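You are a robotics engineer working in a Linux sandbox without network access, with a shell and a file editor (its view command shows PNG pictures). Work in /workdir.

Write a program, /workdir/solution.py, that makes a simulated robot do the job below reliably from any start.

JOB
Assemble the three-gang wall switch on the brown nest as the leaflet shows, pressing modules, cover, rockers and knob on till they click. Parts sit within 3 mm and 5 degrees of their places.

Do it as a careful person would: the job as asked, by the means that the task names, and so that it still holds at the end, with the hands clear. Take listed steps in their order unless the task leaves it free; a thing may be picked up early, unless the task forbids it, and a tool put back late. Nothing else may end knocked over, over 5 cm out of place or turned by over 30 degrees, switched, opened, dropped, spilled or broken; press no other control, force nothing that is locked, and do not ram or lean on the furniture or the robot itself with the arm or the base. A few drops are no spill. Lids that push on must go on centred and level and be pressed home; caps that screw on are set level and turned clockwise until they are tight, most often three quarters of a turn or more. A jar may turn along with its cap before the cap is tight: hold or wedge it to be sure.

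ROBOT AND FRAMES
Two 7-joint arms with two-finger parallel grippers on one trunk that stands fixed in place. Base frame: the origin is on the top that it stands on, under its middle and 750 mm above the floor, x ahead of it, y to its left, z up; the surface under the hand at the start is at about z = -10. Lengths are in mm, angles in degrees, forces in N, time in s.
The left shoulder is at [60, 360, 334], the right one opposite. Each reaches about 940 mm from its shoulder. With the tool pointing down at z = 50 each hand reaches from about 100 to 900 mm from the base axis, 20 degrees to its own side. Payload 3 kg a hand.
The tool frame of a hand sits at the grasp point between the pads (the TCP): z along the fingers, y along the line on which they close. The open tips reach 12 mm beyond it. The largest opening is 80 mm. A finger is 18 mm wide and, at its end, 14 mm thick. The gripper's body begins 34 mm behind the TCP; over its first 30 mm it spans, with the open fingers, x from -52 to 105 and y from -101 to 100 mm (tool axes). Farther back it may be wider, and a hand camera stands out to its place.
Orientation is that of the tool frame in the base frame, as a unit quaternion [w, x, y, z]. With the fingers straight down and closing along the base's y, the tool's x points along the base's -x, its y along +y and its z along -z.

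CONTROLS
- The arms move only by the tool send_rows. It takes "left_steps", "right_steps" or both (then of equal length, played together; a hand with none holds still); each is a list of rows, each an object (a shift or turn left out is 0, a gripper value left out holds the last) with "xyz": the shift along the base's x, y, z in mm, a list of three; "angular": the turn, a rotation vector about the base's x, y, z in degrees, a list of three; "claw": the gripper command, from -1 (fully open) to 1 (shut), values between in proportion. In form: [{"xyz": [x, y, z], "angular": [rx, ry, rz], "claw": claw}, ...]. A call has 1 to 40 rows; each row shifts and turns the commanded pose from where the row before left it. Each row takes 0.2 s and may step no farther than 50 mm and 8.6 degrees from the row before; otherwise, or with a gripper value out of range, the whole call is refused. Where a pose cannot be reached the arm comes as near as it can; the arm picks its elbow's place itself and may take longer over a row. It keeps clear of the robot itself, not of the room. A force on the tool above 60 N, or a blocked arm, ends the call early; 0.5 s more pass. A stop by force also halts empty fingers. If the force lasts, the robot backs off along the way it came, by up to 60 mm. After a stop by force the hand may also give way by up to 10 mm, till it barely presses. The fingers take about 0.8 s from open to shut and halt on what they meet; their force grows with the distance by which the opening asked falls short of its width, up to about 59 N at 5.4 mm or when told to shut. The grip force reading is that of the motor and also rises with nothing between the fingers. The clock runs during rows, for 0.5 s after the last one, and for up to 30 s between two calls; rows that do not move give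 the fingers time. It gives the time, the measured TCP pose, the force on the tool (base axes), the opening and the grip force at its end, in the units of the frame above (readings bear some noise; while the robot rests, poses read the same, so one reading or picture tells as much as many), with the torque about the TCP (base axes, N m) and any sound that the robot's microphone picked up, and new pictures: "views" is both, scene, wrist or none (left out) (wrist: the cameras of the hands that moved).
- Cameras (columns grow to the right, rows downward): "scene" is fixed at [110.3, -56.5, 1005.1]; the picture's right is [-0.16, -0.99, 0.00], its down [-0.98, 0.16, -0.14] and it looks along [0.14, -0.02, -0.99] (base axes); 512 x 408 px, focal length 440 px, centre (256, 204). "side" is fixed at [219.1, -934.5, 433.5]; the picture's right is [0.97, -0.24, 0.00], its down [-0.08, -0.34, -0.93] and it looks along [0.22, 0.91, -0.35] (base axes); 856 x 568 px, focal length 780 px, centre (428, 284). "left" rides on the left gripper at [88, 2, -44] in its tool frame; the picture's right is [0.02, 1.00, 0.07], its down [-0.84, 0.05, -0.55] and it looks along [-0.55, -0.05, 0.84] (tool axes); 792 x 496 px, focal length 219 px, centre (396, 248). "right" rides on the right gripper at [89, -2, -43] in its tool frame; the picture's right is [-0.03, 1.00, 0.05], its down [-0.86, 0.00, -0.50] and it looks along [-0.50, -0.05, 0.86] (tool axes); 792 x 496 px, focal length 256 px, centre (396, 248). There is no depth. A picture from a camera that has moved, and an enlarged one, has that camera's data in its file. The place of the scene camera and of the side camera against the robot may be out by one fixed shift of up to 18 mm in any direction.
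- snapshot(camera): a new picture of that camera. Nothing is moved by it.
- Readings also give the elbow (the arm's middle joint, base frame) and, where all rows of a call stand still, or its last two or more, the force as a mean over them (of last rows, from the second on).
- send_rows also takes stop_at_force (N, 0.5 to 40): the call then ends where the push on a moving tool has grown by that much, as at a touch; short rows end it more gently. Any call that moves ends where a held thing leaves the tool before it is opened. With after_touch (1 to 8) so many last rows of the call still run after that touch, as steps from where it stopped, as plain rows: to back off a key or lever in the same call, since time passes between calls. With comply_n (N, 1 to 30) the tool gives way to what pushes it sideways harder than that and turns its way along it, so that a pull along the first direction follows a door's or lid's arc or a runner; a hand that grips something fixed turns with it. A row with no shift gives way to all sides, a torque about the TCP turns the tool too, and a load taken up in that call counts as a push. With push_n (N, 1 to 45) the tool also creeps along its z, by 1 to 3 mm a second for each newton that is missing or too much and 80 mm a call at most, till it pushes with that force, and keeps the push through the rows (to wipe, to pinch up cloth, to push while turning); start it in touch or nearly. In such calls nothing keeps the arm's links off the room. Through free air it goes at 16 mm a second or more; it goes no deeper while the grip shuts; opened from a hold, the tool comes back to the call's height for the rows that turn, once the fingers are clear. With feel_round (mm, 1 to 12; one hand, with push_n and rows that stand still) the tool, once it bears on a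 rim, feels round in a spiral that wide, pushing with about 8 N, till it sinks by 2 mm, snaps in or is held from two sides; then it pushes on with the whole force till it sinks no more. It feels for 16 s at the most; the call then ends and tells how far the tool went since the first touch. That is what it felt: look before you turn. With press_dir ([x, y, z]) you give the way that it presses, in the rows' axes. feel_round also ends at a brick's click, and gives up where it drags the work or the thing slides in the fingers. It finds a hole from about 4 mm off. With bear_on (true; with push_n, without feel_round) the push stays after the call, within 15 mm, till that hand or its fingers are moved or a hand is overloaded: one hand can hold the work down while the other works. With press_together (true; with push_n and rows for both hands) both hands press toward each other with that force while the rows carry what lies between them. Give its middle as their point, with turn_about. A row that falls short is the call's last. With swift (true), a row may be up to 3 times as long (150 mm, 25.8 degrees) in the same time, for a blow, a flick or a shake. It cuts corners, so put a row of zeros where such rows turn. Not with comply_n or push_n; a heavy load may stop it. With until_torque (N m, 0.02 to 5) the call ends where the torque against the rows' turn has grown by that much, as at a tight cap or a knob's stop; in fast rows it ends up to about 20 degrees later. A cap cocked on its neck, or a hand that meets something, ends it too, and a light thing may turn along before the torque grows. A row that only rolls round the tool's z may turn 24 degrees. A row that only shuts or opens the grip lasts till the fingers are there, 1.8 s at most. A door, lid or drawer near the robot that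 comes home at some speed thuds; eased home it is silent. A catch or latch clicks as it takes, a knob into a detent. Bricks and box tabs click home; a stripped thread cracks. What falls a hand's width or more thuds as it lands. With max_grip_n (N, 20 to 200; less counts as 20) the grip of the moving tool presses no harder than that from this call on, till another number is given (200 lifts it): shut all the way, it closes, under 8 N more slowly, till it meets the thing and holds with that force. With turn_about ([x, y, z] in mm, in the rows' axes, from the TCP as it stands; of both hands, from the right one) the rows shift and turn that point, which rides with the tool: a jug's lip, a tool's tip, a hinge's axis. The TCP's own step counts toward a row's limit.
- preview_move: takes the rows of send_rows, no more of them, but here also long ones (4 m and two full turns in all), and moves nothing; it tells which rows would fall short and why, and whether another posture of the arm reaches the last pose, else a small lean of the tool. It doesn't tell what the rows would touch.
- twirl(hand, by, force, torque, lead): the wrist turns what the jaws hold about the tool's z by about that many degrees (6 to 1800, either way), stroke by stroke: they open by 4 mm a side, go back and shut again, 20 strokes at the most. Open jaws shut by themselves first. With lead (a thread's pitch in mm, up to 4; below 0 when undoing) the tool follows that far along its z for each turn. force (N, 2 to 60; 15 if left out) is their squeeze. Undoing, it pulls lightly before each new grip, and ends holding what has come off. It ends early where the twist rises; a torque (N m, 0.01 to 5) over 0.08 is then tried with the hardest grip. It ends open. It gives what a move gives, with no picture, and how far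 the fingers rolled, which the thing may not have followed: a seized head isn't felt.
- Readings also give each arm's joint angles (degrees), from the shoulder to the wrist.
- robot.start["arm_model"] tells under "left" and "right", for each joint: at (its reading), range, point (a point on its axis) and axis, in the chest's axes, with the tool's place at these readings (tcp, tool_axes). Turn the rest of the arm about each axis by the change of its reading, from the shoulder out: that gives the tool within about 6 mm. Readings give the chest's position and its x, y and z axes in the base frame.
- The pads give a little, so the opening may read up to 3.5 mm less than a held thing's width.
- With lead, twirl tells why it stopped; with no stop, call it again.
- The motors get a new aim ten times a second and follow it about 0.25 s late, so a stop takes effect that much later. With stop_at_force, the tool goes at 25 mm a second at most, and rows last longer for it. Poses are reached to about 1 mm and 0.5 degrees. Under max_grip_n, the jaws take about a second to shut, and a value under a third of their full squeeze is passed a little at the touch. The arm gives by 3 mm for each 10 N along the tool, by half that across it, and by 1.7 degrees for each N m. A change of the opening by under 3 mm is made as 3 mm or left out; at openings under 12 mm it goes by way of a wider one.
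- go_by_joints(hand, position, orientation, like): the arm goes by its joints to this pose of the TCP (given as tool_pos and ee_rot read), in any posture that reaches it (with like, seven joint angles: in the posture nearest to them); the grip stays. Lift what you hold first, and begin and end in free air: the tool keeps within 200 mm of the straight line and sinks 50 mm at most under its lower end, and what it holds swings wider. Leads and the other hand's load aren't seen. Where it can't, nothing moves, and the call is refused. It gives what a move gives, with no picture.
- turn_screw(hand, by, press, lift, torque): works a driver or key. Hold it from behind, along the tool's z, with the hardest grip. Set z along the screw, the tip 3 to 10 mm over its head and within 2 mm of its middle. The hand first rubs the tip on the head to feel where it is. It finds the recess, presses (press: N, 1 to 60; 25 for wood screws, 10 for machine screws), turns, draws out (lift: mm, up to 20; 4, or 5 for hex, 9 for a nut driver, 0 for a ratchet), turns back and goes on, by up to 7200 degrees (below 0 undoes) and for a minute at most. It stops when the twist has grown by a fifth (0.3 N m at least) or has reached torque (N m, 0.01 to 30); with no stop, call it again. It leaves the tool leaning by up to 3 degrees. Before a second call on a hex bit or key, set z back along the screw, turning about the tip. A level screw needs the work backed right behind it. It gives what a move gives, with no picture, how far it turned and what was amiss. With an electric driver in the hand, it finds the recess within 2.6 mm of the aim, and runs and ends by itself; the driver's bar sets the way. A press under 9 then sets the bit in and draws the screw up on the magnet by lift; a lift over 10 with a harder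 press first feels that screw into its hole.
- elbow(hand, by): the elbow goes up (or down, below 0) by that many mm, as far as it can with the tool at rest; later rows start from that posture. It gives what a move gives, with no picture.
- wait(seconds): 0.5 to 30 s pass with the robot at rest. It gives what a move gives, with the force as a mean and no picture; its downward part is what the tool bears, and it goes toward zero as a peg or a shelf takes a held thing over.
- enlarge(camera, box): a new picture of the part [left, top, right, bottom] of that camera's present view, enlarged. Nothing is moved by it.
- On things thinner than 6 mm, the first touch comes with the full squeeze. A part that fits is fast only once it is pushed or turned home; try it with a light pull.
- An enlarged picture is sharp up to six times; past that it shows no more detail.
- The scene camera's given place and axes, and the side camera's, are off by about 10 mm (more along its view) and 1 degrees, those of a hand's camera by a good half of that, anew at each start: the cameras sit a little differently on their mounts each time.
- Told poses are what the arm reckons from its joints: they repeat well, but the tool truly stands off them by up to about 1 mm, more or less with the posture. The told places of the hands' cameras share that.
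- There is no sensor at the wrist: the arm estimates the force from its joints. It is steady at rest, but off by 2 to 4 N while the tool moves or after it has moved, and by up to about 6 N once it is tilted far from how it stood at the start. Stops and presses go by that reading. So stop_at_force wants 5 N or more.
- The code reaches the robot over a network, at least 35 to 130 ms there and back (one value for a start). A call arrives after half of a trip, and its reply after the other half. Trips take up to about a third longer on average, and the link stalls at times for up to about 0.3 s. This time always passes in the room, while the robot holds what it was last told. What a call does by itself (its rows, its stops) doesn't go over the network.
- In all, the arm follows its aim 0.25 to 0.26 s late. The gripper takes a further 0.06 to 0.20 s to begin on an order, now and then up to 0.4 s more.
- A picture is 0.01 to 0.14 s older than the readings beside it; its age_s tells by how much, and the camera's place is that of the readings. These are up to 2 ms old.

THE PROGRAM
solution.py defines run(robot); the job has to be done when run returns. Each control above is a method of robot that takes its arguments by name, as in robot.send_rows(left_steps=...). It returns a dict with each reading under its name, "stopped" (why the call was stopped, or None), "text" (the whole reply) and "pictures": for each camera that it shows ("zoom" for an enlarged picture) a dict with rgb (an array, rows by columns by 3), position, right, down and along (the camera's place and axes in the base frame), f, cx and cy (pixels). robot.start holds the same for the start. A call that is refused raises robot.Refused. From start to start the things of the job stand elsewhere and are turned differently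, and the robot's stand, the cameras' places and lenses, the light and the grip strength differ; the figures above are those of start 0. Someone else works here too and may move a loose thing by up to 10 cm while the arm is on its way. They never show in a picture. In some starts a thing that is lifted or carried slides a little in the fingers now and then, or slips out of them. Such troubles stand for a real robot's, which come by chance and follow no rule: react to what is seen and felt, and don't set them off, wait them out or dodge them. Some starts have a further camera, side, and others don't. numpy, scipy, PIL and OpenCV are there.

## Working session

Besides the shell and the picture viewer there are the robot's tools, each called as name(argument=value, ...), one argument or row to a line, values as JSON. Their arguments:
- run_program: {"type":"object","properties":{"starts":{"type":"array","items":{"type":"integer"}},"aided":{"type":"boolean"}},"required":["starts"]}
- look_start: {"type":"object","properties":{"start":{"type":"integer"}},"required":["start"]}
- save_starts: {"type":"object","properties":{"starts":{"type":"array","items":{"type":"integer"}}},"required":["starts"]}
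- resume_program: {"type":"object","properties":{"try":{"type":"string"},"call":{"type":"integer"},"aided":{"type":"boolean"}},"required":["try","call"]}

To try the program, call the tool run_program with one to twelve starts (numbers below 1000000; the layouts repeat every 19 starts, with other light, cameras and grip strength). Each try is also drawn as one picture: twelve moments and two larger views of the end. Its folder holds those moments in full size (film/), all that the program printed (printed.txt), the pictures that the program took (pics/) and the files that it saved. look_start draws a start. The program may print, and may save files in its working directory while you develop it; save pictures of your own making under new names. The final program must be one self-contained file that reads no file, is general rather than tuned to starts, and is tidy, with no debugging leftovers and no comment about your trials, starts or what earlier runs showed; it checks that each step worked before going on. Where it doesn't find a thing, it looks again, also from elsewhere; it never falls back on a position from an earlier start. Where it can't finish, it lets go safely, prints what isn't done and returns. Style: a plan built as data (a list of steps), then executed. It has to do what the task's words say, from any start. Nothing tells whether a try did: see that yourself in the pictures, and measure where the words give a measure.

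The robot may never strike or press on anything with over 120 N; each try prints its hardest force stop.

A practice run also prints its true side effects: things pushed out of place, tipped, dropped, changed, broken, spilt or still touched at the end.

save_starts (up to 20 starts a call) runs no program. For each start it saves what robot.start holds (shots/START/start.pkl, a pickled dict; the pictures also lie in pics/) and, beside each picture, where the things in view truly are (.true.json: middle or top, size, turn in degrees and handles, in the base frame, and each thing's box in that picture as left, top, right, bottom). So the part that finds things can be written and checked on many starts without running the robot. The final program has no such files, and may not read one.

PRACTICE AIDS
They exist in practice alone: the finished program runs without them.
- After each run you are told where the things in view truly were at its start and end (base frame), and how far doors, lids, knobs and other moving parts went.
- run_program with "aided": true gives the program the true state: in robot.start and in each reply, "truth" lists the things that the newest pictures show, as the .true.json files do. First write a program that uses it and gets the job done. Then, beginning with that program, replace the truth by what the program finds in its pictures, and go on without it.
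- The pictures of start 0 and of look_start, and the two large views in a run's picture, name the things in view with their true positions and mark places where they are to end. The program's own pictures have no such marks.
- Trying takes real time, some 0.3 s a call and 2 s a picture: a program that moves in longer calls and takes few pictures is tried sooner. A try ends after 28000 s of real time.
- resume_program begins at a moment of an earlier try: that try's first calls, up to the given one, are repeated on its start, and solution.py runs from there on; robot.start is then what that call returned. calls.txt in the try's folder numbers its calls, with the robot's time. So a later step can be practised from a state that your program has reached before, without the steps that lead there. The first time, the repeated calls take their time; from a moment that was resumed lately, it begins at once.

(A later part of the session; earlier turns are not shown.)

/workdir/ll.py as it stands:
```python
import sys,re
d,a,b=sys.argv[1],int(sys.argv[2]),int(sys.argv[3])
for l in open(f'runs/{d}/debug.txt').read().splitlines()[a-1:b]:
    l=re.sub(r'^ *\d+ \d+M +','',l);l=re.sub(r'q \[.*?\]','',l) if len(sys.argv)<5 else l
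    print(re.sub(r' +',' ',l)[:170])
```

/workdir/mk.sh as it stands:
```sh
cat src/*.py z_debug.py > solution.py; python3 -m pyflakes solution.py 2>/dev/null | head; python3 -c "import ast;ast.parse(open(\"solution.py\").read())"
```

run_program(
  starts=[741006,21,22,26,29,30],
)

```text
start 741006: the program ran to its end; ended at 1120 s after 816 calls; force stops 0; side effects: none; picture: runs/115_start741006/film.png
truly, at the start (base frame, mm): grid frame middle [207.0, 181.0, 5.0], turned -84.0 degrees; light switch module middle [180.0, -111.0, 1.0], turned -88.0 degrees; dimmer module middle [394.0, -204.0, 1.0], turned -23.0 degrees; heater switch module middle [249.0, -358.0, 1.0], turned 154.0 degrees; cover frame middle [356.0, 150.0, -4.0], turned -169.0 degrees; white rocker middle [307.0, -266.0, -5.0], turned 148.0 degrees; red rocker middle [79.0, -187.0, -5.0], turned 9.0 degrees; dimmer knob middle [172.0, 18.0, -3.0], turned -74.0 degrees; boxed wall switch middle [602.0, -418.0, 85.0], turned -112.0 degrees; boxed wall switch middle [604.0, -419.0, 47.0], turned -115.0 degrees; boxed wall switch middle [606.0, -420.0, 9.0], turned -118.0 degrees; switch leaflet middle [557.0, -55.0, 125.0], turned -93.0 degrees; switch bench bin middle [606.0, 342.0, 20.0], turned -100.0 degrees; strip bench bin middle [850.0, -377.0, 20.0], turned 106.0 degrees
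truly, at the end (base frame, mm): grid frame middle [274.0, 4.0, 26.0], turned -90.0 degrees; light switch module middle [274.0, 26.0, 24.0], turned 90.0 degrees; dimmer module middle [274.0, 3.0, 30.0], turned 89.0 degrees; heater switch module middle [274.0, -19.0, 24.0], turned 89.0 degrees; cover frame middle [274.0, 4.0, 30.0], turned -90.0 degrees; white rocker middle [274.0, 26.0, 38.0], turned 90.0 degrees; red rocker middle [274.0, -19.0, 38.0], turned 89.0 degrees; dimmer knob middle [274.0, 3.0, 46.0], turned 56.0 degrees
ldh wkr table -9.7 size 0.994 grid:R DROP !dropped grid:R dimm:R snap17 nogo heat:R snap16 ligh:R DROP !dropped ligh:R snap17 cove:R snap22 red :L~ red :L snap12 whit:L NOCLICK snap23 !it is not where it was !no hand can grip it where it lies knob:R DROP !dropped knob:R~ knob:R snap28 353MB | 1112 s

start 21: the program ran to its end; ended at 1311 s after 891 calls; force stops 0; side effects: none; picture: runs/115_start21/film.png
truly, at the start (base frame, mm): grid frame middle [235.0, 166.0, 7.0], turned -95.0 degrees; light switch module middle [464.0, -96.0, 4.0], turned -48.0 degrees; dimmer module middle [440.0, -320.0, 4.0], turned 154.0 degrees; heater switch module middle [383.0, -50.0, 4.0], turned 165.0 degrees; cover frame middle [375.0, 156.0, -2.0], turned 9.0 degrees; white rocker middle [220.0, -210.0, -3.0], turned 159.0 degrees; red rocker middle [160.0, -57.0, -3.0], turned 92.0 degrees; dimmer knob middle [204.0, -92.0, 0.0], turned 69.0 degrees; boxed wall switch middle [650.0, -406.0, 88.0], turned -41.0 degrees; boxed wall switch middle [651.0, -405.0, 50.0], turned -44.0 degrees; boxed wall switch middle [652.0, -403.0, 12.0], turned -47.0 degrees; switch leaflet middle [601.0, 22.0, 117.0], turned -87.0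 degrees; switch bench bin middle [533.0, 394.0, 23.0], turned -43.0 degrees; strip bench bin middle [874.0, -354.0, 23.0], turned 71.0 degrees
truly, at the end (base frame, mm): grid frame middle [305.0, 5.0, 28.0], turned -88.0 degrees; light switch module middle [304.0, 28.0, 26.0], turned -88.0 degrees; dimmer module middle [305.0, 5.0, 31.0], turned 92.0 degrees; heater switch module middle [306.0, -17.0, 26.0], turned -87.0 degrees; cover frame middle [305.0, 5.0, 32.0], turned 92.0 degrees; white rocker middle [304.0, 28.0, 40.0], turned 93.0 degrees; red rocker middle [306.0, -17.0, 40.0], turned 92.0 degrees; dimmer knob middle [305.0, 5.0, 47.0], turned -4.0 degrees
ldh wkr table -7.1 size 0.964 grid:R DROP !dropped heat:R~ grid:R dimm:R snap18 heat:L snap23 ligh:L~ ligh:R DROP !dropped !it is not where it was ligh:L~ !it is not where it wasx2 ligh:R~ ligh:R snap22 cove:R snap32 red :L snap3 whit:L snap3 knob:L DROP !dropped knob:L snap37 357MB | 1303 s

start 22: the program ran to its end; ended at 1065 s after 779 calls; force stops 0; side effects: none; picture: runs/115_start22/film.png
truly, at the start (base frame, mm): grid frame middle [285.0, 180.0, 5.0], turned -89.0 degrees; light switch module middle [385.0, -210.0, 1.0], turned -162.0 degrees; dimmer module middle [267.0, -181.0, 1.0], turned 14.0 degrees; heater switch module middle [359.0, -117.0, 1.0], turned -12.0 degrees; cover frame middle [179.0, 111.0, -4.0], turned -116.0 degrees; white rocker middle [432.0, -143.0, -5.0], turned 162.0 degrees; red rocker middle [271.0, -374.0, -5.0], turned -48.0 degrees; dimmer knob middle [165.0, -208.0, -2.0], turned 32.0 degrees; switch leaflet middle [644.0, 2.0, 123.0], turned -86.0 degrees; boxed wall switch middle [676.0, -408.0, 93.0], turned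 -128.0 degrees; boxed wall switch middle [678.0, -410.0, 52.0], turned -131.0 degrees; boxed wall switch middle [679.0, -411.0, 11.0], turned -134.0 degrees; switch bench bin middle [623.0, 368.0, 21.0], turned -79.0 degrees; strip leaflet middle [950.0, -27.0, 123.0], turned 90.0 degrees
truly, at the end (base frame, mm): grid frame middle [347.0, 10.0, 25.0], turned -89.0 degrees; light switch module middle [347.0, 32.0, 23.0], turned 91.0 degrees; dimmer module middle [348.0, 10.0, 28.0], turned -89.0 degrees; heater switch module middle [348.0, -11.0, 23.0], turned -89.0 degrees; cover frame middle [347.0, 10.0, 29.0], turned -89.0 degrees; white rocker middle [347.0, 32.0, 36.0], turned 91.0 degrees; red rocker middle [348.0, -11.0, 36.0], turned 91.0 degrees; dimmer knob middle [348.0, 10.0, 43.0], turned 30.0 degrees
ldh wkr table -9.1 size 0.928 grid:R DROP !dropped grid:R dimm:L~ dimm:L snap21 heat:L snap19 ligh:R DROP !dropped ligh:R snap14 cove:R snap3 nogox2 red :R snap19 whit:R snap28 nogox3 knob:L DROP !dropped knob:L~ knob:L snap20 337MB | 1083 s

start 26: the program ran to its end; ended at 1448 s after 1005 calls; force stops 0; side effects: none; picture: runs/115_start26/film.png
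truly, at the start (base frame, mm): grid frame middle [284.0, 61.0, 13.0], turned -96.0 degrees; light switch module middle [420.0, -28.0, 9.0], turned 10.0 degrees; dimmer module middle [332.0, -298.0, 9.0], turned -157.0 degrees; heater switch module middle [220.0, -386.0, 9.0], turned -112.0 degrees; cover frame middle [416.0, 76.0, 4.0], turned -65.0 degrees; white rocker middle [239.0, -259.0, 3.0], turned -86.0 degrees; red rocker middle [296.0, -445.0, 3.0], turned 115.0 degrees; dimmer knob middle [151.0, -204.0, 5.0], turned 14.0 degrees; switch leaflet middle [615.0, -136.0, 140.0], turned -94.0 degrees; boxed wall switch middle [564.0, -558.0, 91.0], turned -145.0 degrees; boxed wall switch middle [565.0, -559.0, 54.0], turned -148.0 degrees; boxed wall switch middle [566.0, -561.0, 17.0], turned -151.0 degrees; switch bench bin middle [661.0, 272.0, 29.0], turned -79.0 degrees
truly, at the end (base frame, mm): grid frame middle [326.0, -115.0, 34.0], turned -96.0 degrees; light switch module middle [328.0, -93.0, 32.0], turned 84.0 degrees; dimmer module middle [326.0, -115.0, 37.0], turned 84.0 degrees; heater switch module middle [324.0, -137.0, 32.0], turned 84.0 degrees; cover frame middle [326.0, -115.0, 38.0], turned -96.0 degrees; white rocker middle [328.0, -93.0, 45.0], turned -96.0 degrees; red rocker middle [324.0, -137.0, 45.0], turned -96.0 degrees; dimmer knob middle [326.0, -115.0, 53.0], turned 120.0 degrees; boxed wall switch middle [564.0, -558.0, 91.0], turned -145.0 degrees
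ldh wkr table -1.0 size 0.964 grid:R DROP !dropped grid:R dimm:R snap11 heat:R~ heat:L nogo !there is no way to carry it heat:R nogo !there is no way to carry it heat:R noswingx2 nogo !there is no way to carry it noswingx2 nogo !it is not where it was heat:R~ heat:R snap17 ligh:R DROP !dropped ligh:L~ ligh:R snap15 cove:R snap15 red :R snap19 whit:L NOCLICK snap29 nogox3 knob:L DROP !dropped knob:R~x2 knob:R snap20 335MB | 1343 s

start 29: the program ran to its end; ended at 1195 s after 907 calls; force stops 0; side effects: none; picture: runs/115_start29/film.png
truly, at the start (base frame, mm): grid frame middle [261.0, 87.0, 8.0], turned -92.0 degrees; heater switch module middle [406.0, -258.0, 4.0], turned -28.0 degrees; dimmer module middle [288.0, -179.0, 4.0], turned 41.0 degrees; light switch module middle [241.0, -71.0, 4.0], turned 96.0 degrees; cover frame middle [168.0, 20.0, -1.0], turned -130.0 degrees; white rocker middle [366.0, -421.0, -2.0], turned 62.0 degrees; red rocker middle [290.0, -350.0, -2.0], turned -8.0 degrees; dimmer knob middle [121.0, -151.0, 0.0], turned -142.0 degrees; switch leaflet middle [568.0, -142.0, 132.0], turned -96.0 degrees; boxed wall switch middle [642.0, -512.0, 90.0], turned -148.0 degrees; strip leaflet middle [946.0, -131.0, 132.0], turned 81.0 degrees; boxed wall switch middle [643.0, -514.0, 51.0], turned -151.0 degrees; switch bench bin middle [600.0, 278.0, 24.0], turned -89.0 degrees; boxed wall switch middle [644.0, -515.0, 13.0], turned -154.0 degrees
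truly, at the end (base frame, mm): grid frame middle [313.0, -85.0, 29.0], turned -92.0 degrees; heater switch module middle [314.0, -63.0, 27.0], turned 87.0 degrees; dimmer module middle [314.0, -85.0, 32.0], turned 88.0 degrees; light switch module middle [313.0, -107.0, 27.0], turned 88.0 degrees; cover frame middle [313.0, -85.0, 33.0], turned -92.0 degrees; white rocker middle [314.0, -63.0, 40.0], turned 87.0 degrees; red rocker middle [313.0, -107.0, 40.0], turned -92.0 degrees; dimmer knob middle [314.0, -85.0, 48.0], turned -145.0 degrees
hdl wkr table -5.7 size 0.956 grid:R DROP !dropped grid:R dimm:R~ dimm:R snap17 ligh:R~ ligh:L DROP !dropped ligh:L snap18 heat:R snap15 cove:R snap29 red :L snap32 whit:R snap26 knob:L DROP !dropped knob:L~x3 knob:L snap19 351MB | 1177 s

start 30: the program ran to its end; ended at 1056 s after 778 calls; force stops 0; side effects: none; picture: runs/115_start30/film.png
truly, at the start (base frame, mm): grid frame middle [231.0, 128.0, 8.0], turned -88.0 degrees; light switch module middle [348.0, -168.0, 4.0], turned -149.0 degrees; dimmer module middle [192.0, 41.0, 4.0], turned -65.0 degrees; heater switch module middle [345.0, -238.0, 4.0], turned -163.0 degrees; cover frame middle [366.0, 255.0, -1.0], turned -101.0 degrees; white rocker middle [183.0, -370.0, -2.0], turned -64.0 degrees; red rocker middle [202.0, -101.0, -2.0], turned -30.0 degrees; dimmer knob middle [161.0, -174.0, 0.0], turned -42.0 degrees; switch bench bin middle [510.0, 385.0, 23.0], turned -124.0 degrees; switch leaflet middle [575.0, -65.0, 120.0], turned -68.0 degrees; switch bench bin middle [523.0, 605.0, 23.0], turned -112.0 degrees; boxed wall switch middle [625.0, -351.0, 95.0], turned -85.0 degrees; strip leaflet middle [909.0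, 106.0, 120.0], turned 93.0 degrees; boxed wall switch middle [627.0, -351.0, 55.0], turned -88.0 degrees; boxed wall switch middle [629.0, -351.0, 14.0], turned -91.0 degrees
truly, at the end (base frame, mm): grid frame middle [305.0, -27.0, 29.0], turned -83.0 degrees; light switch module middle [303.0, -5.0, 27.0], turned -83.0 degrees; dimmer module middle [305.0, -27.0, 32.0], turned 97.0 degrees; heater switch module middle [308.0, -49.0, 27.0], turned 97.0 degrees; cover frame middle [305.0, -27.0, 33.0], turned -83.0 degrees; white rocker middle [303.0, -5.0, 40.0], turned -83.0 degrees; red rocker middle [308.0, -49.0, 40.0], turned -83.0 degrees; dimmer knob middle [305.0, -27.0, 48.0], turned -77.0 degrees
ldh wkr table -6.8 size 0.976 grid:R DROP !dropped grid:R dimm:R snap2 heat:R snap3 ligh:R DROP !dropped ligh:R snap3 cove:R snap30 red :R snap36 nogo whit:R~ whit:R snap40 knob:L DROP !dropped knob:L~x2 knob:L snap40 354MB | 1078 s
```

```bash
cd /workdir && sh mk.sh; grep -n "MOVE heater\|NOGO\|NOSWING\|PRINT\|DONE\|preview" runs/115_start26/debug.txt | sed 's/ *[0-9]* [0-9]*M / /; s/  */ /g' | cut -c1-260 | sed -n 3,32p; echo; grep -n "MOVE knob\|NOGO\|PRINT\|DONE wh\|judge.*knob" runs/115_start741006/debug.txt | sed 's/ *[0-9]* [0-9]*M / /; s/  */ /g' | cut -c1-170 | sed -n 6,24p
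```

```text
345: DONE dimmer module
350: MOVE heater module right DETOUR cost 10.5 w26 take [ 231.7 -391.1 16.1] yaw-22 tilt36 put [ 355.4 -371.2 15.8] yaw0 tilt35
379: MOVE heater module left seat cost 3.3 w46 take [ 340.1 -361. 14.1] yaw-90 tilt-21 put [ 324. -139.8 41.1] yaw-96 tilt66
388: NOGO left [ 324. -140.2 41.2] yaw-96 tilt66
389: PRINT heater module: there is no way to carry it; trying again
414: MOVE heater module right seat cost 4.9 w46 take [ 340.4 -362. 13.4] yaw-90 tilt-12 put [ 324.1 -139.4 40.6] yaw-96 tilt74
424: NOGO right [ 323.9 -140.6 40.5] yaw-96 tilt74
425: PRINT heater module: there is no way to carry it; trying again
444: preview right hand would fall short: row 1, 2, 3, 4, 5, 6, 7 (row 1: the arm would meet the robot's body; short by 5.0 mm and 0.0 degrees; another posture of the arm reaches the last pose)
449: MOVE heater module right seat cost 6.8 w46 take [ 340.1 -361.6 14.4] yaw-91 tilt-24 put [ 323.9 -140.9 41.3] yaw-96 tilt63
458: NOSWING right [ 66 -46 -63 169 -69 72 -209] [ 14 17 55 152 -20 24 -116] [-82 78 111 158 128 -25 -16]
460: NOSWING right [ 69 -59 -62 167 -69 86 -209] [ 16 7 51 153 -20 33 -122] [-80 81 118 156 128 -30 -9]
461: NOGO right [ 323.9 -141. 42.1] yaw-96 tilt63
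462: PRINT heater module: there is no way to carry it; trying again
467: NOSWING right [ 60 -21 -59 170 -66 47 -208] [ 67 -12 -67 169 -67 38 -206]
469: NOSWING right [ 73 -69 -58 165 -66 97 -209] [ 53 -11 -51 169 -63 36 -209]
470: NOGO right [ 340. -361.3 14.9] yaw-91 tilt-24
485: MOVE heater module right DETOUR cost 7.5 w46 take [ 324.8 -225.5 44.6] yaw-91 tilt-21 put [ 326.3 -236.3 23.1] yaw-45 tilt57
489: PRINT heater module: it is not where it was; trying again
504: MOVE heater module right DETOUR cost 9.3 w46 take [ 324.7 -225.7 13.3] yaw89 tilt0 put [205. 125.4 13.3] yaw90 tilt0
539: MOVE heater module right seat cost 6.5 w46 take [204.7 127.3 14.4] yaw-90 tilt-27 put [ 324.9 -131.5 41.4] yaw84 tilt60
605: DONE heater module
630: PRINT light module: dropped; trying again
755: DONE light module
825: DONE cover frame
892: DONE red rocker
1008: DONE white rocker
1009: NOGO left [ 149.1 -203. 12.2] yaw-109 tilt0
1010: NOGO left [ 149.1 -203. 12.2] yaw-79 tilt0
1011: NOGO left [ 149.1 -203. 12.2] yaw-139 tilt0

822: DONE white rocker
825: MOVE knob left seat cost 0.3 w21 take [171.1 18.3 3.7] yaw-36 tilt0 put [274.2 3.7 53.3] yaw-90 tilt1
829: PRINT knob: it is not where it was; trying again
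835: judge recognise knob v101 0.00
836: judge recognise knob v101 0.50
837: judge recognise knob v101 0.00
838: judge recognise knob v102 0.00
839: judge recognise knob v102 0.51 fit#491 q0.61 [286.3 68.1 13.2] yaw-117.9 tilt104.4 d [ 0.1 -0. 0. ]
840: judge recognise knob v102 0.00
841: judge recognise knob v103 0.90 fit#493 q0.95 [51.9 29.3 -9.8] yaw12.5 tilt0.0 d [ 0.2 -0.1 -0. ]
842: judge recognise knob v103 0.00
846: judge recognise knob v105 0.89 fit#502 q0.96 [52.2 29.2 -9.8] yaw0.3 tilt0.0 d [-0.1 -0.1 -0. ]
847: judge recognise knob v105 0.00
849: PRINT knob: no hand can grip it where it lies; trying again
861: MOVE knob right seat cost 17.4 w21 take [56.7 31.9 11.8] yaw30 tilt58 put [278.7 6.2 61.6] yaw30 tilt57
863: judge <genexpr> knob v106 0.94 fit#503 q0.96 [52. 29.6 -9.8] yaw0.3 tilt0.1 d [-0.2 0.4 -0. ]
864: judge <genexpr> knob v106 0.94
878: PRINT knob: dropped; trying again
884: judge recognise knob v108 0.61 fit#506 q0.71 [221.9 94.2 0.6] yaw-246.9 tilt87.0 d [ 1. 0. -0.2]
```

run_program(
  starts=[760000,760002,760003,760007,760008,760009],
)

```text
start 760000: the program ran to its end; ended at 941 s after 720 calls; force stops 0; side effects: none; picture: runs/116_start760000/film.png
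truly, at the start (base frame, mm): grid frame middle [268.0, 83.0, 5.0], turned -84.0 degrees; light switch module middle [226.0, -328.0, 0.0], turned 81.0 degrees; dimmer module middle [471.0, -25.0, 1.0], turned -121.0 degrees; heater switch module middle [538.0, -270.0, 0.0], turned 139.0 degrees; cover frame middle [167.0, -153.0, -5.0], turned 119.0 degrees; white rocker middle [490.0, -249.0, -5.0], turned -18.0 degrees; red rocker middle [437.0, -72.0, -5.0], turned -44.0 degrees; dimmer knob middle [159.0, -267.0, -3.0], turned 29.0 degrees; boxed wall switch middle [651.0, -420.0, 88.0], turned -54.0 degrees; boxed wall switch middle [653.0, -419.0, 49.0], turned -57.0 degrees; switch leaflet middle [629.0, 34.0, 125.0], turned -82.0 degrees; boxed wall switch middle [654.0, -418.0, 10.0], turned -60.0 degrees; switch bench bin middle [625.0, 350.0, 20.0], turned -83.0 degrees
truly, at the end (base frame, mm): grid frame middle [345.0, -80.0, 24.0], turned -84.0 degrees; light switch module middle [343.0, -58.0, 22.0], turned 96.0 degrees; dimmer module middle [345.0, -80.0, 28.0], turned -84.0 degrees; heater switch module middle [347.0, -101.0, 22.0], turned -84.0 degrees; cover frame middle [345.0, -80.0, 28.0], turned 96.0 degrees; white rocker middle [343.0, -59.0, 36.0], turned -84.0 degrees; red rocker middle [347.0, -101.0, 35.0], turned -84.0 degrees; dimmer knob middle [345.0, -80.0, 44.0], turned -52.0 degrees
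ldh wkr table -9.5 size 0.927 grid:L dimm:L~ dimm:L snap15 heat:L~ heat:L snap15 nogo ligh:L~ ligh:R thud0 !SLIP ligh:R snap17 cove:L snap26 red :L snap27 whit:L snap14 nogo noswing nogo knob:L snap11 339MB | 935 s

start 760002: the program ran to its end; ended at 960 s after 698 calls; force stops 0; side effects: none; picture: runs/116_start760002/film.png
truly, at the start (base frame, mm): grid frame middle [235.0, 166.0, 7.0], turned -95.0 degrees; light switch module middle [464.0, -96.0, 4.0], turned -48.0 degrees; dimmer module middle [440.0, -320.0, 4.0], turned 154.0 degrees; heater switch module middle [383.0, -50.0, 4.0], turned 165.0 degrees; cover frame middle [375.0, 156.0, -2.0], turned 9.0 degrees; white rocker middle [220.0, -210.0, -3.0], turned 159.0 degrees; red rocker middle [160.0, -57.0, -3.0], turned 92.0 degrees; dimmer knob middle [204.0, -92.0, 0.0], turned 69.0 degrees; boxed wall switch middle [650.0, -406.0, 88.0], turned -41.0 degrees; switch leaflet middle [601.0, 22.0, 117.0], turned -87.0 degrees; boxed wall switch middle [651.0, -405.0, 50.0], turned -44.0 degrees; switch bench bin middle [533.0, 394.0, 23.0], turned -43.0 degrees; boxed wall switch middle [652.0, -403.0, 12.0], turned -47.0 degrees
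truly, at the end (base frame, mm): grid frame middle [304.0, 5.0, 28.0], turned -87.0 degrees; light switch module middle [304.0, 27.0, 26.0], turned 93.0 degrees; dimmer module middle [305.0, 5.0, 32.0], turned 93.0 degrees; heater switch module middle [305.0, -17.0, 26.0], turned -88.0 degrees; cover frame middle [304.0, 5.0, 32.0], turned 93.0 degrees; white rocker middle [304.0, 27.0, 40.0], turned 93.0 degrees; red rocker middle [305.0, -17.0, 40.0], turned 92.0 degrees; dimmer knob middle [305.0, 5.0, 48.0], turned 81.0 degrees
ldh wkr table -6.8 size 0.965 grid:R dimm:R !SLIP dimm:R !SLIP dimm:R snap22 heat:L snap20 ligh:L~ ligh:R snap23 cove:R !SLIP cove:R snap32 red :L snap40 whit:L snap39 knob:L snap11 378MB | 1050 s

start 760003: the program ran to its end; ended at 795 s after 644 calls; force stops 0; side effects: none; picture: runs/116_start760003/film.png
truly, at the start (base frame, mm): grid frame middle [285.0, 180.0, 5.0], turned -89.0 degrees; light switch module middle [385.0, -210.0, 1.0], turned -162.0 degrees; dimmer module middle [267.0, -181.0, 1.0], turned 14.0 degrees; heater switch module middle [359.0, -117.0, 1.0], turned -12.0 degrees; cover frame middle [179.0, 111.0, -4.0], turned -116.0 degrees; white rocker middle [432.0, -143.0, -5.0], turned 162.0 degrees; red rocker middle [271.0, -374.0, -5.0], turned -48.0 degrees; dimmer knob middle [165.0, -208.0, -2.0], turned 32.0 degrees; boxed wall switch middle [676.0, -409.0, 93.0], turned -128.0 degrees; boxed wall switch middle [678.0, -410.0, 52.0], turned -131.0 degrees; switch leaflet middle [644.0, 2.0, 123.0], turned -86.0 degrees; boxed wall switch middle [679.0, -411.0, 11.0], turned -134.0 degrees; switch bench bin middle [623.0, 368.0, 21.0], turned -79.0 degrees; strip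 bench bin middle [906.0, -368.0, 21.0], turned 111.0 degrees
truly, at the end (base frame, mm): grid frame middle [348.0, 10.0, 25.0], turned -89.0 degrees; light switch module middle [347.0, 31.0, 23.0], turned 91.0 degrees; dimmer module middle [348.0, 10.0, 28.0], turned -89.0 degrees; heater switch module middle [348.0, -11.0, 23.0], turned -89.0 degrees; cover frame middle [348.0, 10.0, 29.0], turned -89.0 degrees; white rocker middle [347.0, 31.0, 36.0], turned 91.0 degrees; red rocker middle [348.0, -11.0, 36.0], turned 91.0 degrees; dimmer knob middle [348.0, 10.0, 43.0], turned 33.0 degrees
ldh wkr table -8.8 size 0.931 grid:R dimm:L~ dimm:L snap8 heat:L snap8 ligh:R snap13 cove:R !SLIP cove:R snap20 nogox2 red :R snap40 whit:R snap34 nogox3 knob:L snap9 353MB | 819 s

start 760007: the program ran to its end; ended at 801 s after 626 calls; force stops 0; side effects: none; picture: runs/116_start760007/film.png
truly, at the start (base frame, mm): grid frame middle [284.0, 61.0, 13.0], turned -96.0 degrees; light switch module middle [420.0, -28.0, 9.0], turned 10.0 degrees; dimmer module middle [332.0, -298.0, 9.0], turned -157.0 degrees; heater switch module middle [220.0, -386.0, 9.0], turned -112.0 degrees; cover frame middle [416.0, 76.0, 4.0], turned -65.0 degrees; white rocker middle [239.0, -259.0, 3.0], turned -86.0 degrees; red rocker middle [296.0, -445.0, 3.0], turned 115.0 degrees; dimmer knob middle [151.0, -204.0, 5.0], turned 14.0 degrees; boxed wall switch middle [564.0, -558.0, 91.0], turned -145.0 degrees; boxed wall switch middle [565.0, -559.0, 54.0], turned -148.0 degrees; switch leaflet middle [615.0, -136.0, 140.0], turned -94.0 degrees; boxed wall switch middle [566.0, -561.0, 17.0], turned -151.0 degrees; switch bench bin middle [661.0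, 272.0, 29.0], turned -79.0 degrees
truly, at the end (base frame, mm): grid frame middle [326.0, -114.0, 34.0], turned -96.0 degrees; light switch module middle [328.0, -92.0, 32.0], turned 84.0 degrees; dimmer module middle [326.0, -114.0, 37.0], turned 84.0 degrees; heater switch module middle [324.0, -136.0, 32.0], turned -96.0 degrees; cover frame middle [326.0, -114.0, 38.0], turned -96.0 degrees; white rocker middle [328.0, -92.0, 45.0], turned -96.0 degrees; red rocker middle [324.0, -136.0, 45.0], turned -96.0 degrees; dimmer knob middle [326.0, -114.0, 53.0], turned 15.0 degrees; boxed wall switch middle [564.0, -558.0, 91.0], turned -145.0 degrees
ldh wkr table -1.0 size 0.961 grid:R dimm:R snap9 !it is not where it was heat:R~ heat:L snap14 ligh:R snap13 cove:R snap29 red :R snap10 nogox2 whit:L snap17 nogo knob:L snap38 351MB | 798 s

start 760008: the program ran to its end; ended at 786 s after 602 calls; force stops 0; side effects: none; picture: runs/116_start760008/film.png
truly, at the start (base frame, mm): grid frame middle [290.0, 150.0, 13.0], turned -87.0 degrees; light switch module middle [255.0, -178.0, 9.0], turned -3.0 degrees; dimmer module middle [378.0, -241.0, 9.0], turned -113.0 degrees; heater switch module middle [282.0, -325.0, 9.0], turned -123.0 degrees; cover frame middle [419.0, 130.0, 4.0], turned -128.0 degrees; white rocker middle [447.0, -90.0, 3.0], turned -71.0 degrees; red rocker middle [433.0, -368.0, 3.0], turned 64.0 degrees; dimmer knob middle [217.0, -58.0, 5.0], turned 29.0 degrees; boxed wall switch middle [655.0, -386.0, 92.0], turned -99.0 degrees; switch leaflet middle [649.0, -31.0, 141.0], turned -89.0 degrees; boxed wall switch middle [657.0, -386.0, 54.0], turned -102.0 degrees; boxed wall switch middle [659.0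, -386.0, 17.0], turned -105.0 degrees; switch bench bin middle [636.0, 350.0, 29.0], turned -88.0 degrees
truly, at the end (base frame, mm): grid frame middle [358.0, -17.0, 33.0], turned -87.0 degrees; light switch module middle [357.0, 4.0, 31.0], turned 93.0 degrees; dimmer module middle [358.0, -17.0, 37.0], turned 93.0 degrees; heater switch module middle [359.0, -39.0, 31.0], turned -88.0 degrees; cover frame middle [358.0, -17.0, 37.0], turned -87.0 degrees; white rocker middle [357.0, 4.0, 44.0], turned -87.0 degrees; red rocker middle [359.0, -39.0, 44.0], turned 92.0 degrees; dimmer knob middle [359.0, -18.0, 53.0], turned 51.0 degrees
ldh wkr table -1.3 size 0.936 grid:R dimm:R snap14 heat:L snap15 ligh:L~ ligh:R snap13 cove:R snap22 red :R snap26 whit:R snap30 knob:R snap17 337MB | 807 s

start 760009: the program ran to its end; ended at 1007 s after 700 calls; force stops 0; side effects: none; picture: runs/116_start760009/film.png
truly, at the start (base frame, mm): grid frame middle [270.0, 188.0, 9.0], turned -84.0 degrees; light switch module middle [134.0, -180.0, 5.0], turned 86.0 degrees; dimmer module middle [312.0, -180.0, 5.0], turned 7.0 degrees; heater switch module middle [502.0, -274.0, 5.0], turned -20.0 degrees; cover frame middle [388.0, 194.0, 0.0], turned -44.0 degrees; white rocker middle [281.0, -294.0, -1.0], turned 62.0 degrees; red rocker middle [270.0, 2.0, -1.0], turned 164.0 degrees; dimmer knob middle [375.0, -79.0, 1.0], turned 3.0 degrees; boxed wall switch middle [688.0, -254.0, 91.0], turned -87.0 degrees; boxed wall switch middle [690.0, -254.0, 52.0], turned -90.0 degrees; boxed wall switch middle [692.0, -254.0, 14.0], turned -93.0 degrees; switch bench bin middle [582.0, 433.0, 24.0], turned -29.0 degrees; switch leaflet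 middle [649.0, 56.0, 117.0], turned -81.0 degrees; switch bench bin middle [600.0, 658.0, 24.0], turned -80.0 degrees
truly, at the end (base frame, mm): grid frame middle [349.0, 26.0, 30.0], turned -84.0 degrees; light switch module middle [347.0, 48.0, 28.0], turned 96.0 degrees; dimmer module middle [349.0, 26.0, 34.0], turned -84.0 degrees; heater switch module middle [352.0, 4.0, 28.0], turned -84.0 degrees; cover frame middle [349.0, 26.0, 34.0], turned -84.0 degrees; white rocker middle [347.0, 48.0, 41.0], turned 96.0 degrees; red rocker middle [352.0, 4.0, 41.0], turned -84.0 degrees; dimmer knob middle [350.0, 26.0, 50.0], turned 13.0 degrees
ldh wkr table -5.3 size 0.974 grid:R dimm:L snap16 heat:L !SLIP heat:L~ heat:L snap20 nogo ligh:L~ !SLIP noswing nogo ligh:L~ ligh:L snap21 cove:L snap5 red :L snap37 whit:L snap31 knob:L snap11 351MB | 1023 s
```

run_program(
  starts=[760001,760011,760012,760014,760015,760016],
)

```text
start 760001: the program ran to its end; ended at 885 s after 689 calls; force stops 0; side effects: none; picture: runs/117_start760001/film.png
truly, at the start (base frame, mm): grid frame middle [264.0, 208.0, 6.0], turned -87.0 degrees; light switch module middle [301.0, -232.0, 2.0], turned -170.0 degrees; dimmer module middle [531.0, -249.0, 2.0], turned 7.0 degrees; heater switch module middle [172.0, -296.0, 2.0], turned -30.0 degrees; cover frame middle [174.0, 33.0, -3.0], turned -50.0 degrees; white rocker middle [270.0, -68.0, -4.0], turned -19.0 degrees; red rocker middle [108.0, -131.0, -4.0], turned -78.0 degrees; dimmer knob middle [438.0, -195.0, -2.0], turned 125.0 degrees; switch leaflet middle [569.0, 30.0, 123.0], turned -89.0 degrees; boxed wall switch middle [691.0, -330.0, 90.0], turned -129.0 degrees; boxed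 wall switch middle [693.0, -331.0, 50.0], turned -132.0 degrees; switch bench bin middle [605.0, 427.0, 22.0], turned -71.0 degrees; boxed wall switch middle [695.0, -332.0, 11.0], turned -135.0 degrees; strip leaflet middle [973.0, 109.0, 123.0], turned 99.0 degrees
truly, at the end (base frame, mm): grid frame middle [334.0, 42.0, 26.0], turned -87.0 degrees; light switch module middle [333.0, 63.0, 24.0], turned 93.0 degrees; dimmer module middle [334.0, 42.0, 29.0], turned 93.0 degrees; heater switch module middle [335.0, 20.0, 24.0], turned -87.0 degrees; cover frame middle [334.0, 42.0, 29.0], turned -87.0 degrees; white rocker middle [333.0, 63.0, 37.0], turned 93.0 degrees; red rocker middle [335.0, 20.0, 37.0], turned -87.0 degrees; dimmer knob middle [334.0, 42.0, 44.0], turned 164.0 degrees
ldh wkr noswing nogo table -8.3 size 0.937 grid:R dimm:R~ dimm:R snap17 nogo heat:R~ heat:L snap11 ligh:R snap15 cove:R snap27 red :L NOCLICK snap12 whit:L snap23 knob:L snap33 351MB | 908 s

start 760011: the program ran to its end; ended at 802 s after 612 calls; force stops 0; side effects: none; picture: runs/117_start760011/film.png
truly, at the start (base frame, mm): grid frame middle [231.0, 128.0, 8.0], turned -88.0 degrees; light switch module middle [348.0, -168.0, 4.0], turned -149.0 degrees; dimmer module middle [192.0, 41.0, 4.0], turned -65.0 degrees; heater switch module middle [345.0, -238.0, 4.0], turned -163.0 degrees; cover frame middle [366.0, 255.0, -1.0], turned -101.0 degrees; white rocker middle [183.0, -370.0, -2.0], turned -64.0 degrees; red rocker middle [202.0, -101.0, -2.0], turned -30.0 degrees; dimmer knob middle [161.0, -174.0, 0.0], turned -42.0 degrees; switch leaflet middle [575.0, -65.0, 120.0], turned -68.0 degrees; switch bench bin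 middle [510.0, 385.0, 23.0], turned -124.0 degrees; boxed wall switch middle [625.0, -351.0, 95.0], turned -85.0 degrees; boxed wall switch middle [627.0, -351.0, 55.0], turned -88.0 degrees; boxed wall switch middle [629.0, -351.0, 14.0], turned -91.0 degrees; switch bench bin middle [523.0, 605.0, 23.0], turned -112.0 degrees
truly, at the end (base frame, mm): grid frame middle [305.0, -28.0, 29.0], turned -83.0 degrees; light switch module middle [303.0, -5.0, 27.0], turned 97.0 degrees; dimmer module middle [305.0, -28.0, 32.0], turned 97.0 degrees; heater switch module middle [308.0, -50.0, 27.0], turned -83.0 degrees; cover frame middle [305.0, -28.0, 33.0], turned -83.0 degrees; white rocker middle [303.0, -5.0, 40.0], turned -83.0 degrees; red rocker middle [308.0, -50.0, 40.0], turned -83.0 degrees; dimmer knob middle [305.0, -28.0, 48.0], turned -28.0 degrees
ldh wkr table -6.4 size 0.973 grid:R dimm:R snap9 heat:L snap6 ligh:L~ ligh:R snap4 cove:R snap31 red :R snap16 nogo whit:R~ whit:R snap10 knob:L snap8 348MB | 799 s

start 760012: the program ran to its end; ended at 762 s after 604 calls; force stops 0; side effects: none; picture: runs/117_start760012/film.png
truly, at the start (base frame, mm): grid frame middle [312.0, 143.0, 11.0], turned -87.0 degrees; light switch module middle [268.0, -245.0, 7.0], turned -146.0 degrees; dimmer module middle [387.0, -261.0, 7.0], turned -38.0 degrees; heater switch module middle [443.0, -171.0, 7.0], turned 106.0 degrees; cover frame middle [471.0, 225.0, 2.0], turned -130.0 degrees; white rocker middle [298.0, 57.0, 1.0], turned -93.0 degrees; red rocker middle [332.0, -341.0, 1.0], turned 174.0 degrees; dimmer knob middle [454.0, 89.0, 3.0], turned 5.0 degrees; boxed wall switch middle [620.0, -397.0, 86.0],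 turned -95.0 degrees; boxed wall switch middle [622.0, -397.0, 50.0], turned -98.0 degrees; boxed wall switch middle [624.0, -397.0, 15.0], turned -101.0 degrees; switch leaflet middle [652.0, -57.0, 136.0], turned -92.0 degrees; switch bench bin middle [707.0, 286.0, 27.0], turned -80.0 degrees; strip bench bin middle [893.0, -448.0, 27.0], turned 106.0 degrees
truly, at the end (base frame, mm): grid frame middle [366.0, -37.0, 31.0], turned -95.0 degrees; light switch module middle [368.0, -16.0, 29.0], turned 85.0 degrees; dimmer module middle [366.0, -37.0, 34.0], turned -95.0 degrees; heater switch module middle [364.0, -59.0, 29.0], turned -95.0 degrees; cover frame middle [366.0, -37.0, 34.0], turned -95.0 degrees; white rocker middle [368.0, -16.0, 42.0], turned -95.0 degrees; red rocker middle [364.0, -59.0, 42.0], turned 85.0 degrees; dimmer knob middle [366.0, -38.0, 49.0], turned 54.0 degrees
ldh wkr table -3.0 size 0.927 grid:R dimm:L snap15 !it is not where it was heat:L snap15 ligh:L snap18 cove:L snap15 red :L snap29 whit:L snap8 knob:L snap22 355MB | 789 s

start 760014: the program ran to its end; ended at 1407 s after 995 calls; force stops 0; side effects: none; picture: runs/117_start760014/film.png
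truly, at the start (base frame, mm): grid frame middle [252.0, -121.0, 13.0], turned -96.0 degrees; light switch module middle [212.0, -237.0, 9.0], turned -31.0 degrees; dimmer module middle [365.0, -656.0, 9.0], turned -161.0 degrees; heater switch module middle [151.0, -248.0, 9.0], turned -72.0 degrees; cover frame middle [113.0, -145.0, 4.0], turned 3.0 degrees; white rocker middle [117.0, -494.0, 3.0], turned -118.0 degrees; red rocker middle [162.0, -645.0, 3.0], turned -83.0 degrees; dimmer knob middle [159.0, -398.0, 5.0], turned 67.0 degrees; switch bench bin middle [614.0, 93.0, 28.0], turned -73.0 degrees; switch leaflet middle [439.0, -354.0, 128.0], turned -105.0 degrees; boxed wall switch middle [528.0, -678.0, 97.0], turned -120.0 degrees; boxed wall switch middle [530.0, -679.0, 58.0], turned -123.0 degrees
truly, at the end (base frame, mm): grid frame middle [293.0, -296.0, 34.0], turned -96.0 degrees; light switch module middle [296.0, -274.0, 32.0], turned -96.0 degrees; dimmer module middle [294.0, -296.0, 37.0], turned 84.0 degrees; heater switch module middle [291.0, -318.0, 32.0], turned 84.0 degrees; cover frame middle [293.0, -296.0, 38.0], turned 84.0 degrees; white rocker middle [296.0, -274.0, 45.0], turned 84.0 degrees; red rocker middle [291.0, -318.0, 45.0], turned 84.0 degrees; dimmer knob middle [294.0, -296.0, 53.0], turned -148.0 degrees; boxed wall switch middle [528.0, -678.0, 97.0], turned -120.0 degrees; boxed wall switch middle [530.0, -679.0, 58.0], turned -123.0 degrees; switch leaflet middle [439.0, -354.0, 128.0], turned -105.0 degrees
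ldh wkr table -2.0 size 0.967 grid:L dimm:R~x2 dimm:L snap13 nogo heat:L~ heat:R~ heat:L snap16 ligh:L~ !SLIP ligh:L~ ligh:L snap15 cove:L snap9 red :R~ red :L snap34 whit:R~ whit:L snap23 knob:R snap31 349MB | 1367 s

start 760015: the program ran to its end; ended at 823 s after 670 calls; force stops 0; side effects: none; picture: runs/117_start760015/film.png
truly, at the start (base frame, mm): grid frame middle [192.0, 179.0, 6.0], turned -96.0 degrees; light switch module middle [156.0, -11.0, 3.0], turned -109.0 degrees; dimmer module middle [276.0, -81.0, 3.0], turned 109.0 degrees; heater switch module middle [239.0, -140.0, 3.0], turned 80.0 degrees; cover frame middle [354.0, 229.0, -3.0], turned 107.0 degrees; white rocker middle [386.0, 23.0, -4.0], turned 161.0 degrees; red rocker middle [371.0, -157.0, -4.0], turned -2.0 degrees; dimmer knob middle [280.0, -297.0, -1.0], turned 21.0 degrees; switch bench bin middle [577.0, 430.0, 22.0], turned -73.0 degrees; switch leaflet middle [545.0, 74.0, 133.0], turned -87.0 degrees; boxed wall switch middle [604.0, -372.0, 88.0], turned -121.0 degrees; boxed wall switch middle [606.0, -373.0, 49.0], turned -124.0 degrees; boxed wall switch middle [608.0, -374.0, 11.0], turned -127.0 degrees; switch bench bin middle [535.0, 645.0, 22.0], turned -79.0 degrees
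truly, at the end (base frame, mm): grid frame middle [265.0, 12.0, 28.0], turned -87.0 degrees; light switch module middle [264.0, 35.0, 26.0], turned 93.0 degrees; dimmer module middle [265.0, 12.0, 31.0], turned 93.0 degrees; heater switch module middle [266.0, -10.0, 26.0], turned -87.0 degrees; cover frame middle [265.0, 12.0, 32.0], turned 93.0 degrees; white rocker middle [264.0, 35.0, 40.0], turned 93.0 degrees; red rocker middle [266.0, -10.0, 40.0], turned 93.0 degrees; dimmer knob middle [265.0, 12.0, 48.0], turned 30.0 degrees
ldh wkr table -8.2 size 1.004 grid:R dimm:R !SLIP dimm:R snap8 heat:L snap15 ligh:L~ ligh:R snap10 cove:R snap35 red :R snap33 whit:R snap39 knob:L snap38 353MB | 841 s

start 760016: the program ran to its end; ended at 877 s after 612 calls; force stops 0; side effects: none; picture: runs/117_start760016/film.png
truly, at the start (base frame, mm): grid frame middle [328.0, 93.0, 14.0], turned -97.0 degrees; light switch module middle [238.0, -301.0, 10.0], turned 24.0 degrees; dimmer module middle [452.0, -13.0, 10.0], turned -86.0 degrees; heater switch module middle [283.0, 15.0, 10.0], turned -5.0 degrees; cover frame middle [478.0, 102.0, 5.0], turned -142.0 degrees; white rocker middle [213.0, -120.0, 4.0], turned -172.0 degrees; red rocker middle [273.0, -67.0, 4.0], turned -102.0 degrees; dimmer knob middle [480.0, -126.0, 6.0], turned 43.0 degrees; switch leaflet middle [645.0, -90.0, 134.0], turned -93.0 degrees; switch bench bin middle [669.0, 278.0, 30.0], turned -99.0 degrees; boxed wall switch middle [579.0, -475.0, 88.0], turned -129.0 degrees; switch bench bin middle [764.0, 499.0, 30.0], turned -86.0 degrees; boxed wall switch middle [580.0, -476.0, 52.0], turned -132.0 degrees; boxed wall switch middle [582.0, -478.0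, 17.0], turned -135.0 degrees
truly, at the end (base frame, mm): grid frame middle [368.0, -82.0, 34.0], turned -97.0 degrees; light switch module middle [370.0, -61.0, 32.0], turned 83.0 degrees; dimmer module middle [368.0, -82.0, 37.0], turned -97.0 degrees; heater switch module middle [365.0, -104.0, 32.0], turned -97.0 degrees; cover frame middle [368.0, -82.0, 38.0], turned -97.0 degrees; white rocker middle [370.0, -61.0, 46.0], turned -96.0 degrees; red rocker middle [365.0, -104.0, 46.0], turned -97.0 degrees; dimmer knob middle [368.0, -82.0, 53.0], turned -35.0 degrees
ldh wkr table -0.1 size 0.942 grid:R dimm:L snap15 heat:L snap22 ligh:L~ ligh:R snap17 cove:R snap14 red :R snap1 whit:L snap5 knob:L snap8 351MB | 913 s
```

```bash
cd /workdir && n=$(grep -n "DONE red" runs/117_start760001/debug.txt | cut -d: -f1); python3 ll.py 117_start760001 $((n-62)) $n | grep -v "^go_b" | cut -c1-105
```

```text
send l 1 t668 [335.5, 21.6, 53.2] F [-2.5, -2.9, -1.0] w 44.1 
send l 1 t669 [335.2, 22.4, 53.1] F [-0.7, -0.7, -0.5] w 44.1 
send l 4 t670 [335.5, 22.3, 52.6] F [-0.9, 0.4, 2.7] w 44.1 
send l 4 t672 [335.4, 21.8, 52.2] F [-2.7, 0.3, 7.2] w 44.1 
send l 4 t673 [335.2, 21.6, 51.7] F [-2.7, 1.3, 11.6] w 44.1 
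send l 4 t675 [335.3, 21.6, 51.7] F [-2.3, -0.2, 15.0] w 44.1 
send l 4 t676 [335.3, 21.6, 51.6] F [-2.8, 1.0, 21.0] w 44.2 
send l 1 t677 [335.3, 21.7, 51.6] F [-1.2, -1.4, 8.2] w 44.1 
fit#281 v76 red rocker q0.71 [-0. -0. -0.1 -0.1 0.3 -0. 0. ]
send l 2 t678 [335.2, 21.8, 51.6] F [-0.1, -0.1, 1.3] w 50.1 
send l 2 t680 [334.7, 22.6, 78.8] F [-1.8, -0.4, -0.1] w 50.1 
fit#282 v77 red rocker q0.81 [ 0.3 -0. 4.9 0. 0. -0. 0. ]
fit#283 v77 red rocker q0.81 [ 0.3 -0. 4.8 0.1 -0.4 -0.3 0. ]
fit#284 v77 red rocker q0.81 [ 0.3 -0. 2.4 0.1 -0.4 -0.3 0. ]
fit#285 v77 red rocker q0.81 [-0.1 0.2 -0.3 0.3 -0.5 -0.6 0. ]
fit#286 v77 light module q0.47 [ 0. -0.2 -0.9 0. 0. 0. 0. ]
send l 2 t683 [334.6, 21.1, 72.5] F [-3.1, 0.7, -0.7] w 50.1 
send l 2 t684 [334.7, 21.2, 72.4] F [-3.3, 0.7, -0.5] w 13.5 
send l 3 {'stop_at_force': 6} t686 [334.5, 21.8, 63.4] F [-1.7, -0.8, 2.4] w 13.5 
send l 4 t687 [334.5, 21.9, 62.7] F [-1.4, 0.7, 1.4] w 13.5 
send l 4 t688 [334.6, 21.6, 60.5] F [-2.7, 0.0, 0.4] w 13.5 
send l 4 t690 [334.6, 21.8, 59.5] F [-2.2, -1.3, 0.4] w 13.5 
send l 4 t691 [334.9, 21.7, 57.6] F [-0.7, 1.0, 2.9] w 13.5 
send l 4 t693 [334.9, 21.7, 57.4] F [-1.4, 1.6, 5.5] w 13.4 
send l 4 t694 [335.0, 21.6, 57.3] F [-2.8, 3.0, 12.0] w 13.4 
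send l 4 t695 [335.1, 21.5, 57.2] F [-3.3, 3.6, 15.2] w 13.4 
send l 4 t697 [335.2, 21.4, 57.1] F [-3.9, 2.7, 20.5] w 13.4 
send l 4 t698 [335.2, 21.3, 56.8] F [-4.4, 3.2, 23.4] w 13.4 
send l 4 t700 [335.2, 21.2, 56.7] F [-5.0, 2.4, 28.8] w 13.5 
send l 4 t701 [335.2, 21.1, 56.6] F [-5.4, 2.9, 31.6] w 13.5 
send l 4 t702 [335.2, 20.6, 56.6] F [-4.3, 1.2, 35.7] w 13.5 
send l 4 t704 [335.1, 20.4, 56.4] F [-5.4, 1.3, 38.8] w 13.5 
send l 4 t705 [335.2, 20.3, 56.3] F [-5.4, 2.2, 42.3] w 13.5 
send l 4 t706 [335.1, 20.3, 56.2] F [-3.3, 1.8, 47.1] w 13.5 
send l 4 t708 [335.0, 20.2, 55.8] F [-3.6, 2.8, 50.1] w 13.5 
send l 4 t709 [335.1, 20.0, 55.7] F [-4.4, 3.7, 55.9] w 13.5 
send l 1 t710 [335.0, 20.4, 56.5] F [-0.4, -4.0, 26.8] w 13.4 
send l 2 t711 [333.3, 24.3, 84.0] F [-0.9, 0.0, -0.1] w 13.5 
fit#287 v78 red rocker q0.73 [-0.8 2.1 -0. 0. 0. -0. 0. ]
fit#288 v78 red rocker q0.86 [-0.6 -1.4 3.1 -2. -0.8 -0.8 0. ]
fit#289 v78 red rocker q0.86 [-0.6 -1.4 0.6 -2. -0.8 -0.8 0. ]
fit#290 v78 red rocker q0.81 [-1.3 -0.1 -4. -1. -0.6 -0.6 0. ]
fit#291 v78 light module q0.44 [-0.2 -0.2 0.5 0. 0. 0.2 0. ]
send l 2 t714 [334.2, 21.3, 72.8] F [-1.5, 0.7, 0.5] w 13.5 
send l 3 {'stop_at_force': 6} t715 [333.9, 21.1, 61.4] F [-1.5, -0.6, 0.8] w 13.5 
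send l 4 t716 [333.9, 21.6, 60.3] F [-2.7, 1.2, 1.7] w 13.5 
send l 4 t718 [334.0, 21.2, 58.3] F [0.4, -0.7, 0.4] w 13.5 
send l 4 t719 [333.8, 21.3, 56.1] F [0.0, -0.9, 1.2] w 13.5 
send l 4 t721 [334.1, 21.1, 55.0] F [0.3, -0.6, 1.2] w 13.5 
send l 4 t722 [334.4, 20.9, 54.5] F [1.0, 0.1, 4.4] w 13.5 
send l 4 t723 [334.6, 20.7, 54.1] F [-0.2, 1.5, 10.5] w 13.5 
send l 4 t725 [334.7, 21.0, 53.8] F [-1.0, 0.0, 12.5] w 13.5 
send l 4 t726 [334.7, 21.3, 53.0] F [-3.6, -0.4, 14.3] w 13.5 snap 
send l 1 t727 [334.7, 21.3, 53.1] F [-0.7, -0.7, 11.1] w 13.5 
send l 3 t728 [334.9, 22.8, 91.6] F [-2.8, -0.9, -0.6] w 13.5 
fit#292 v79 red rocker q0.67 [ 0.2 1.6 -0.9 0. 0. -0.2 0. ]
fit#293 v79 red rocker q0.75 [-0.1 -0.7 1.3 -2.3 -0.4 -0.6 0. ]
fit#294 v79 red rocker q0.73 [-0.1 -0.3 -1.2 -7.3 -0.6 -0.5 0. ]
fit#295 v79 red rocker q0.73 [ 0.4 0.9 -1.2 -5.4 0.1 0.3 0. ]
fit#296 v79 light module q0.44 [ 0.1 0.6 0. 0. 0. -0.1 0. ]
DONE red rocker
```

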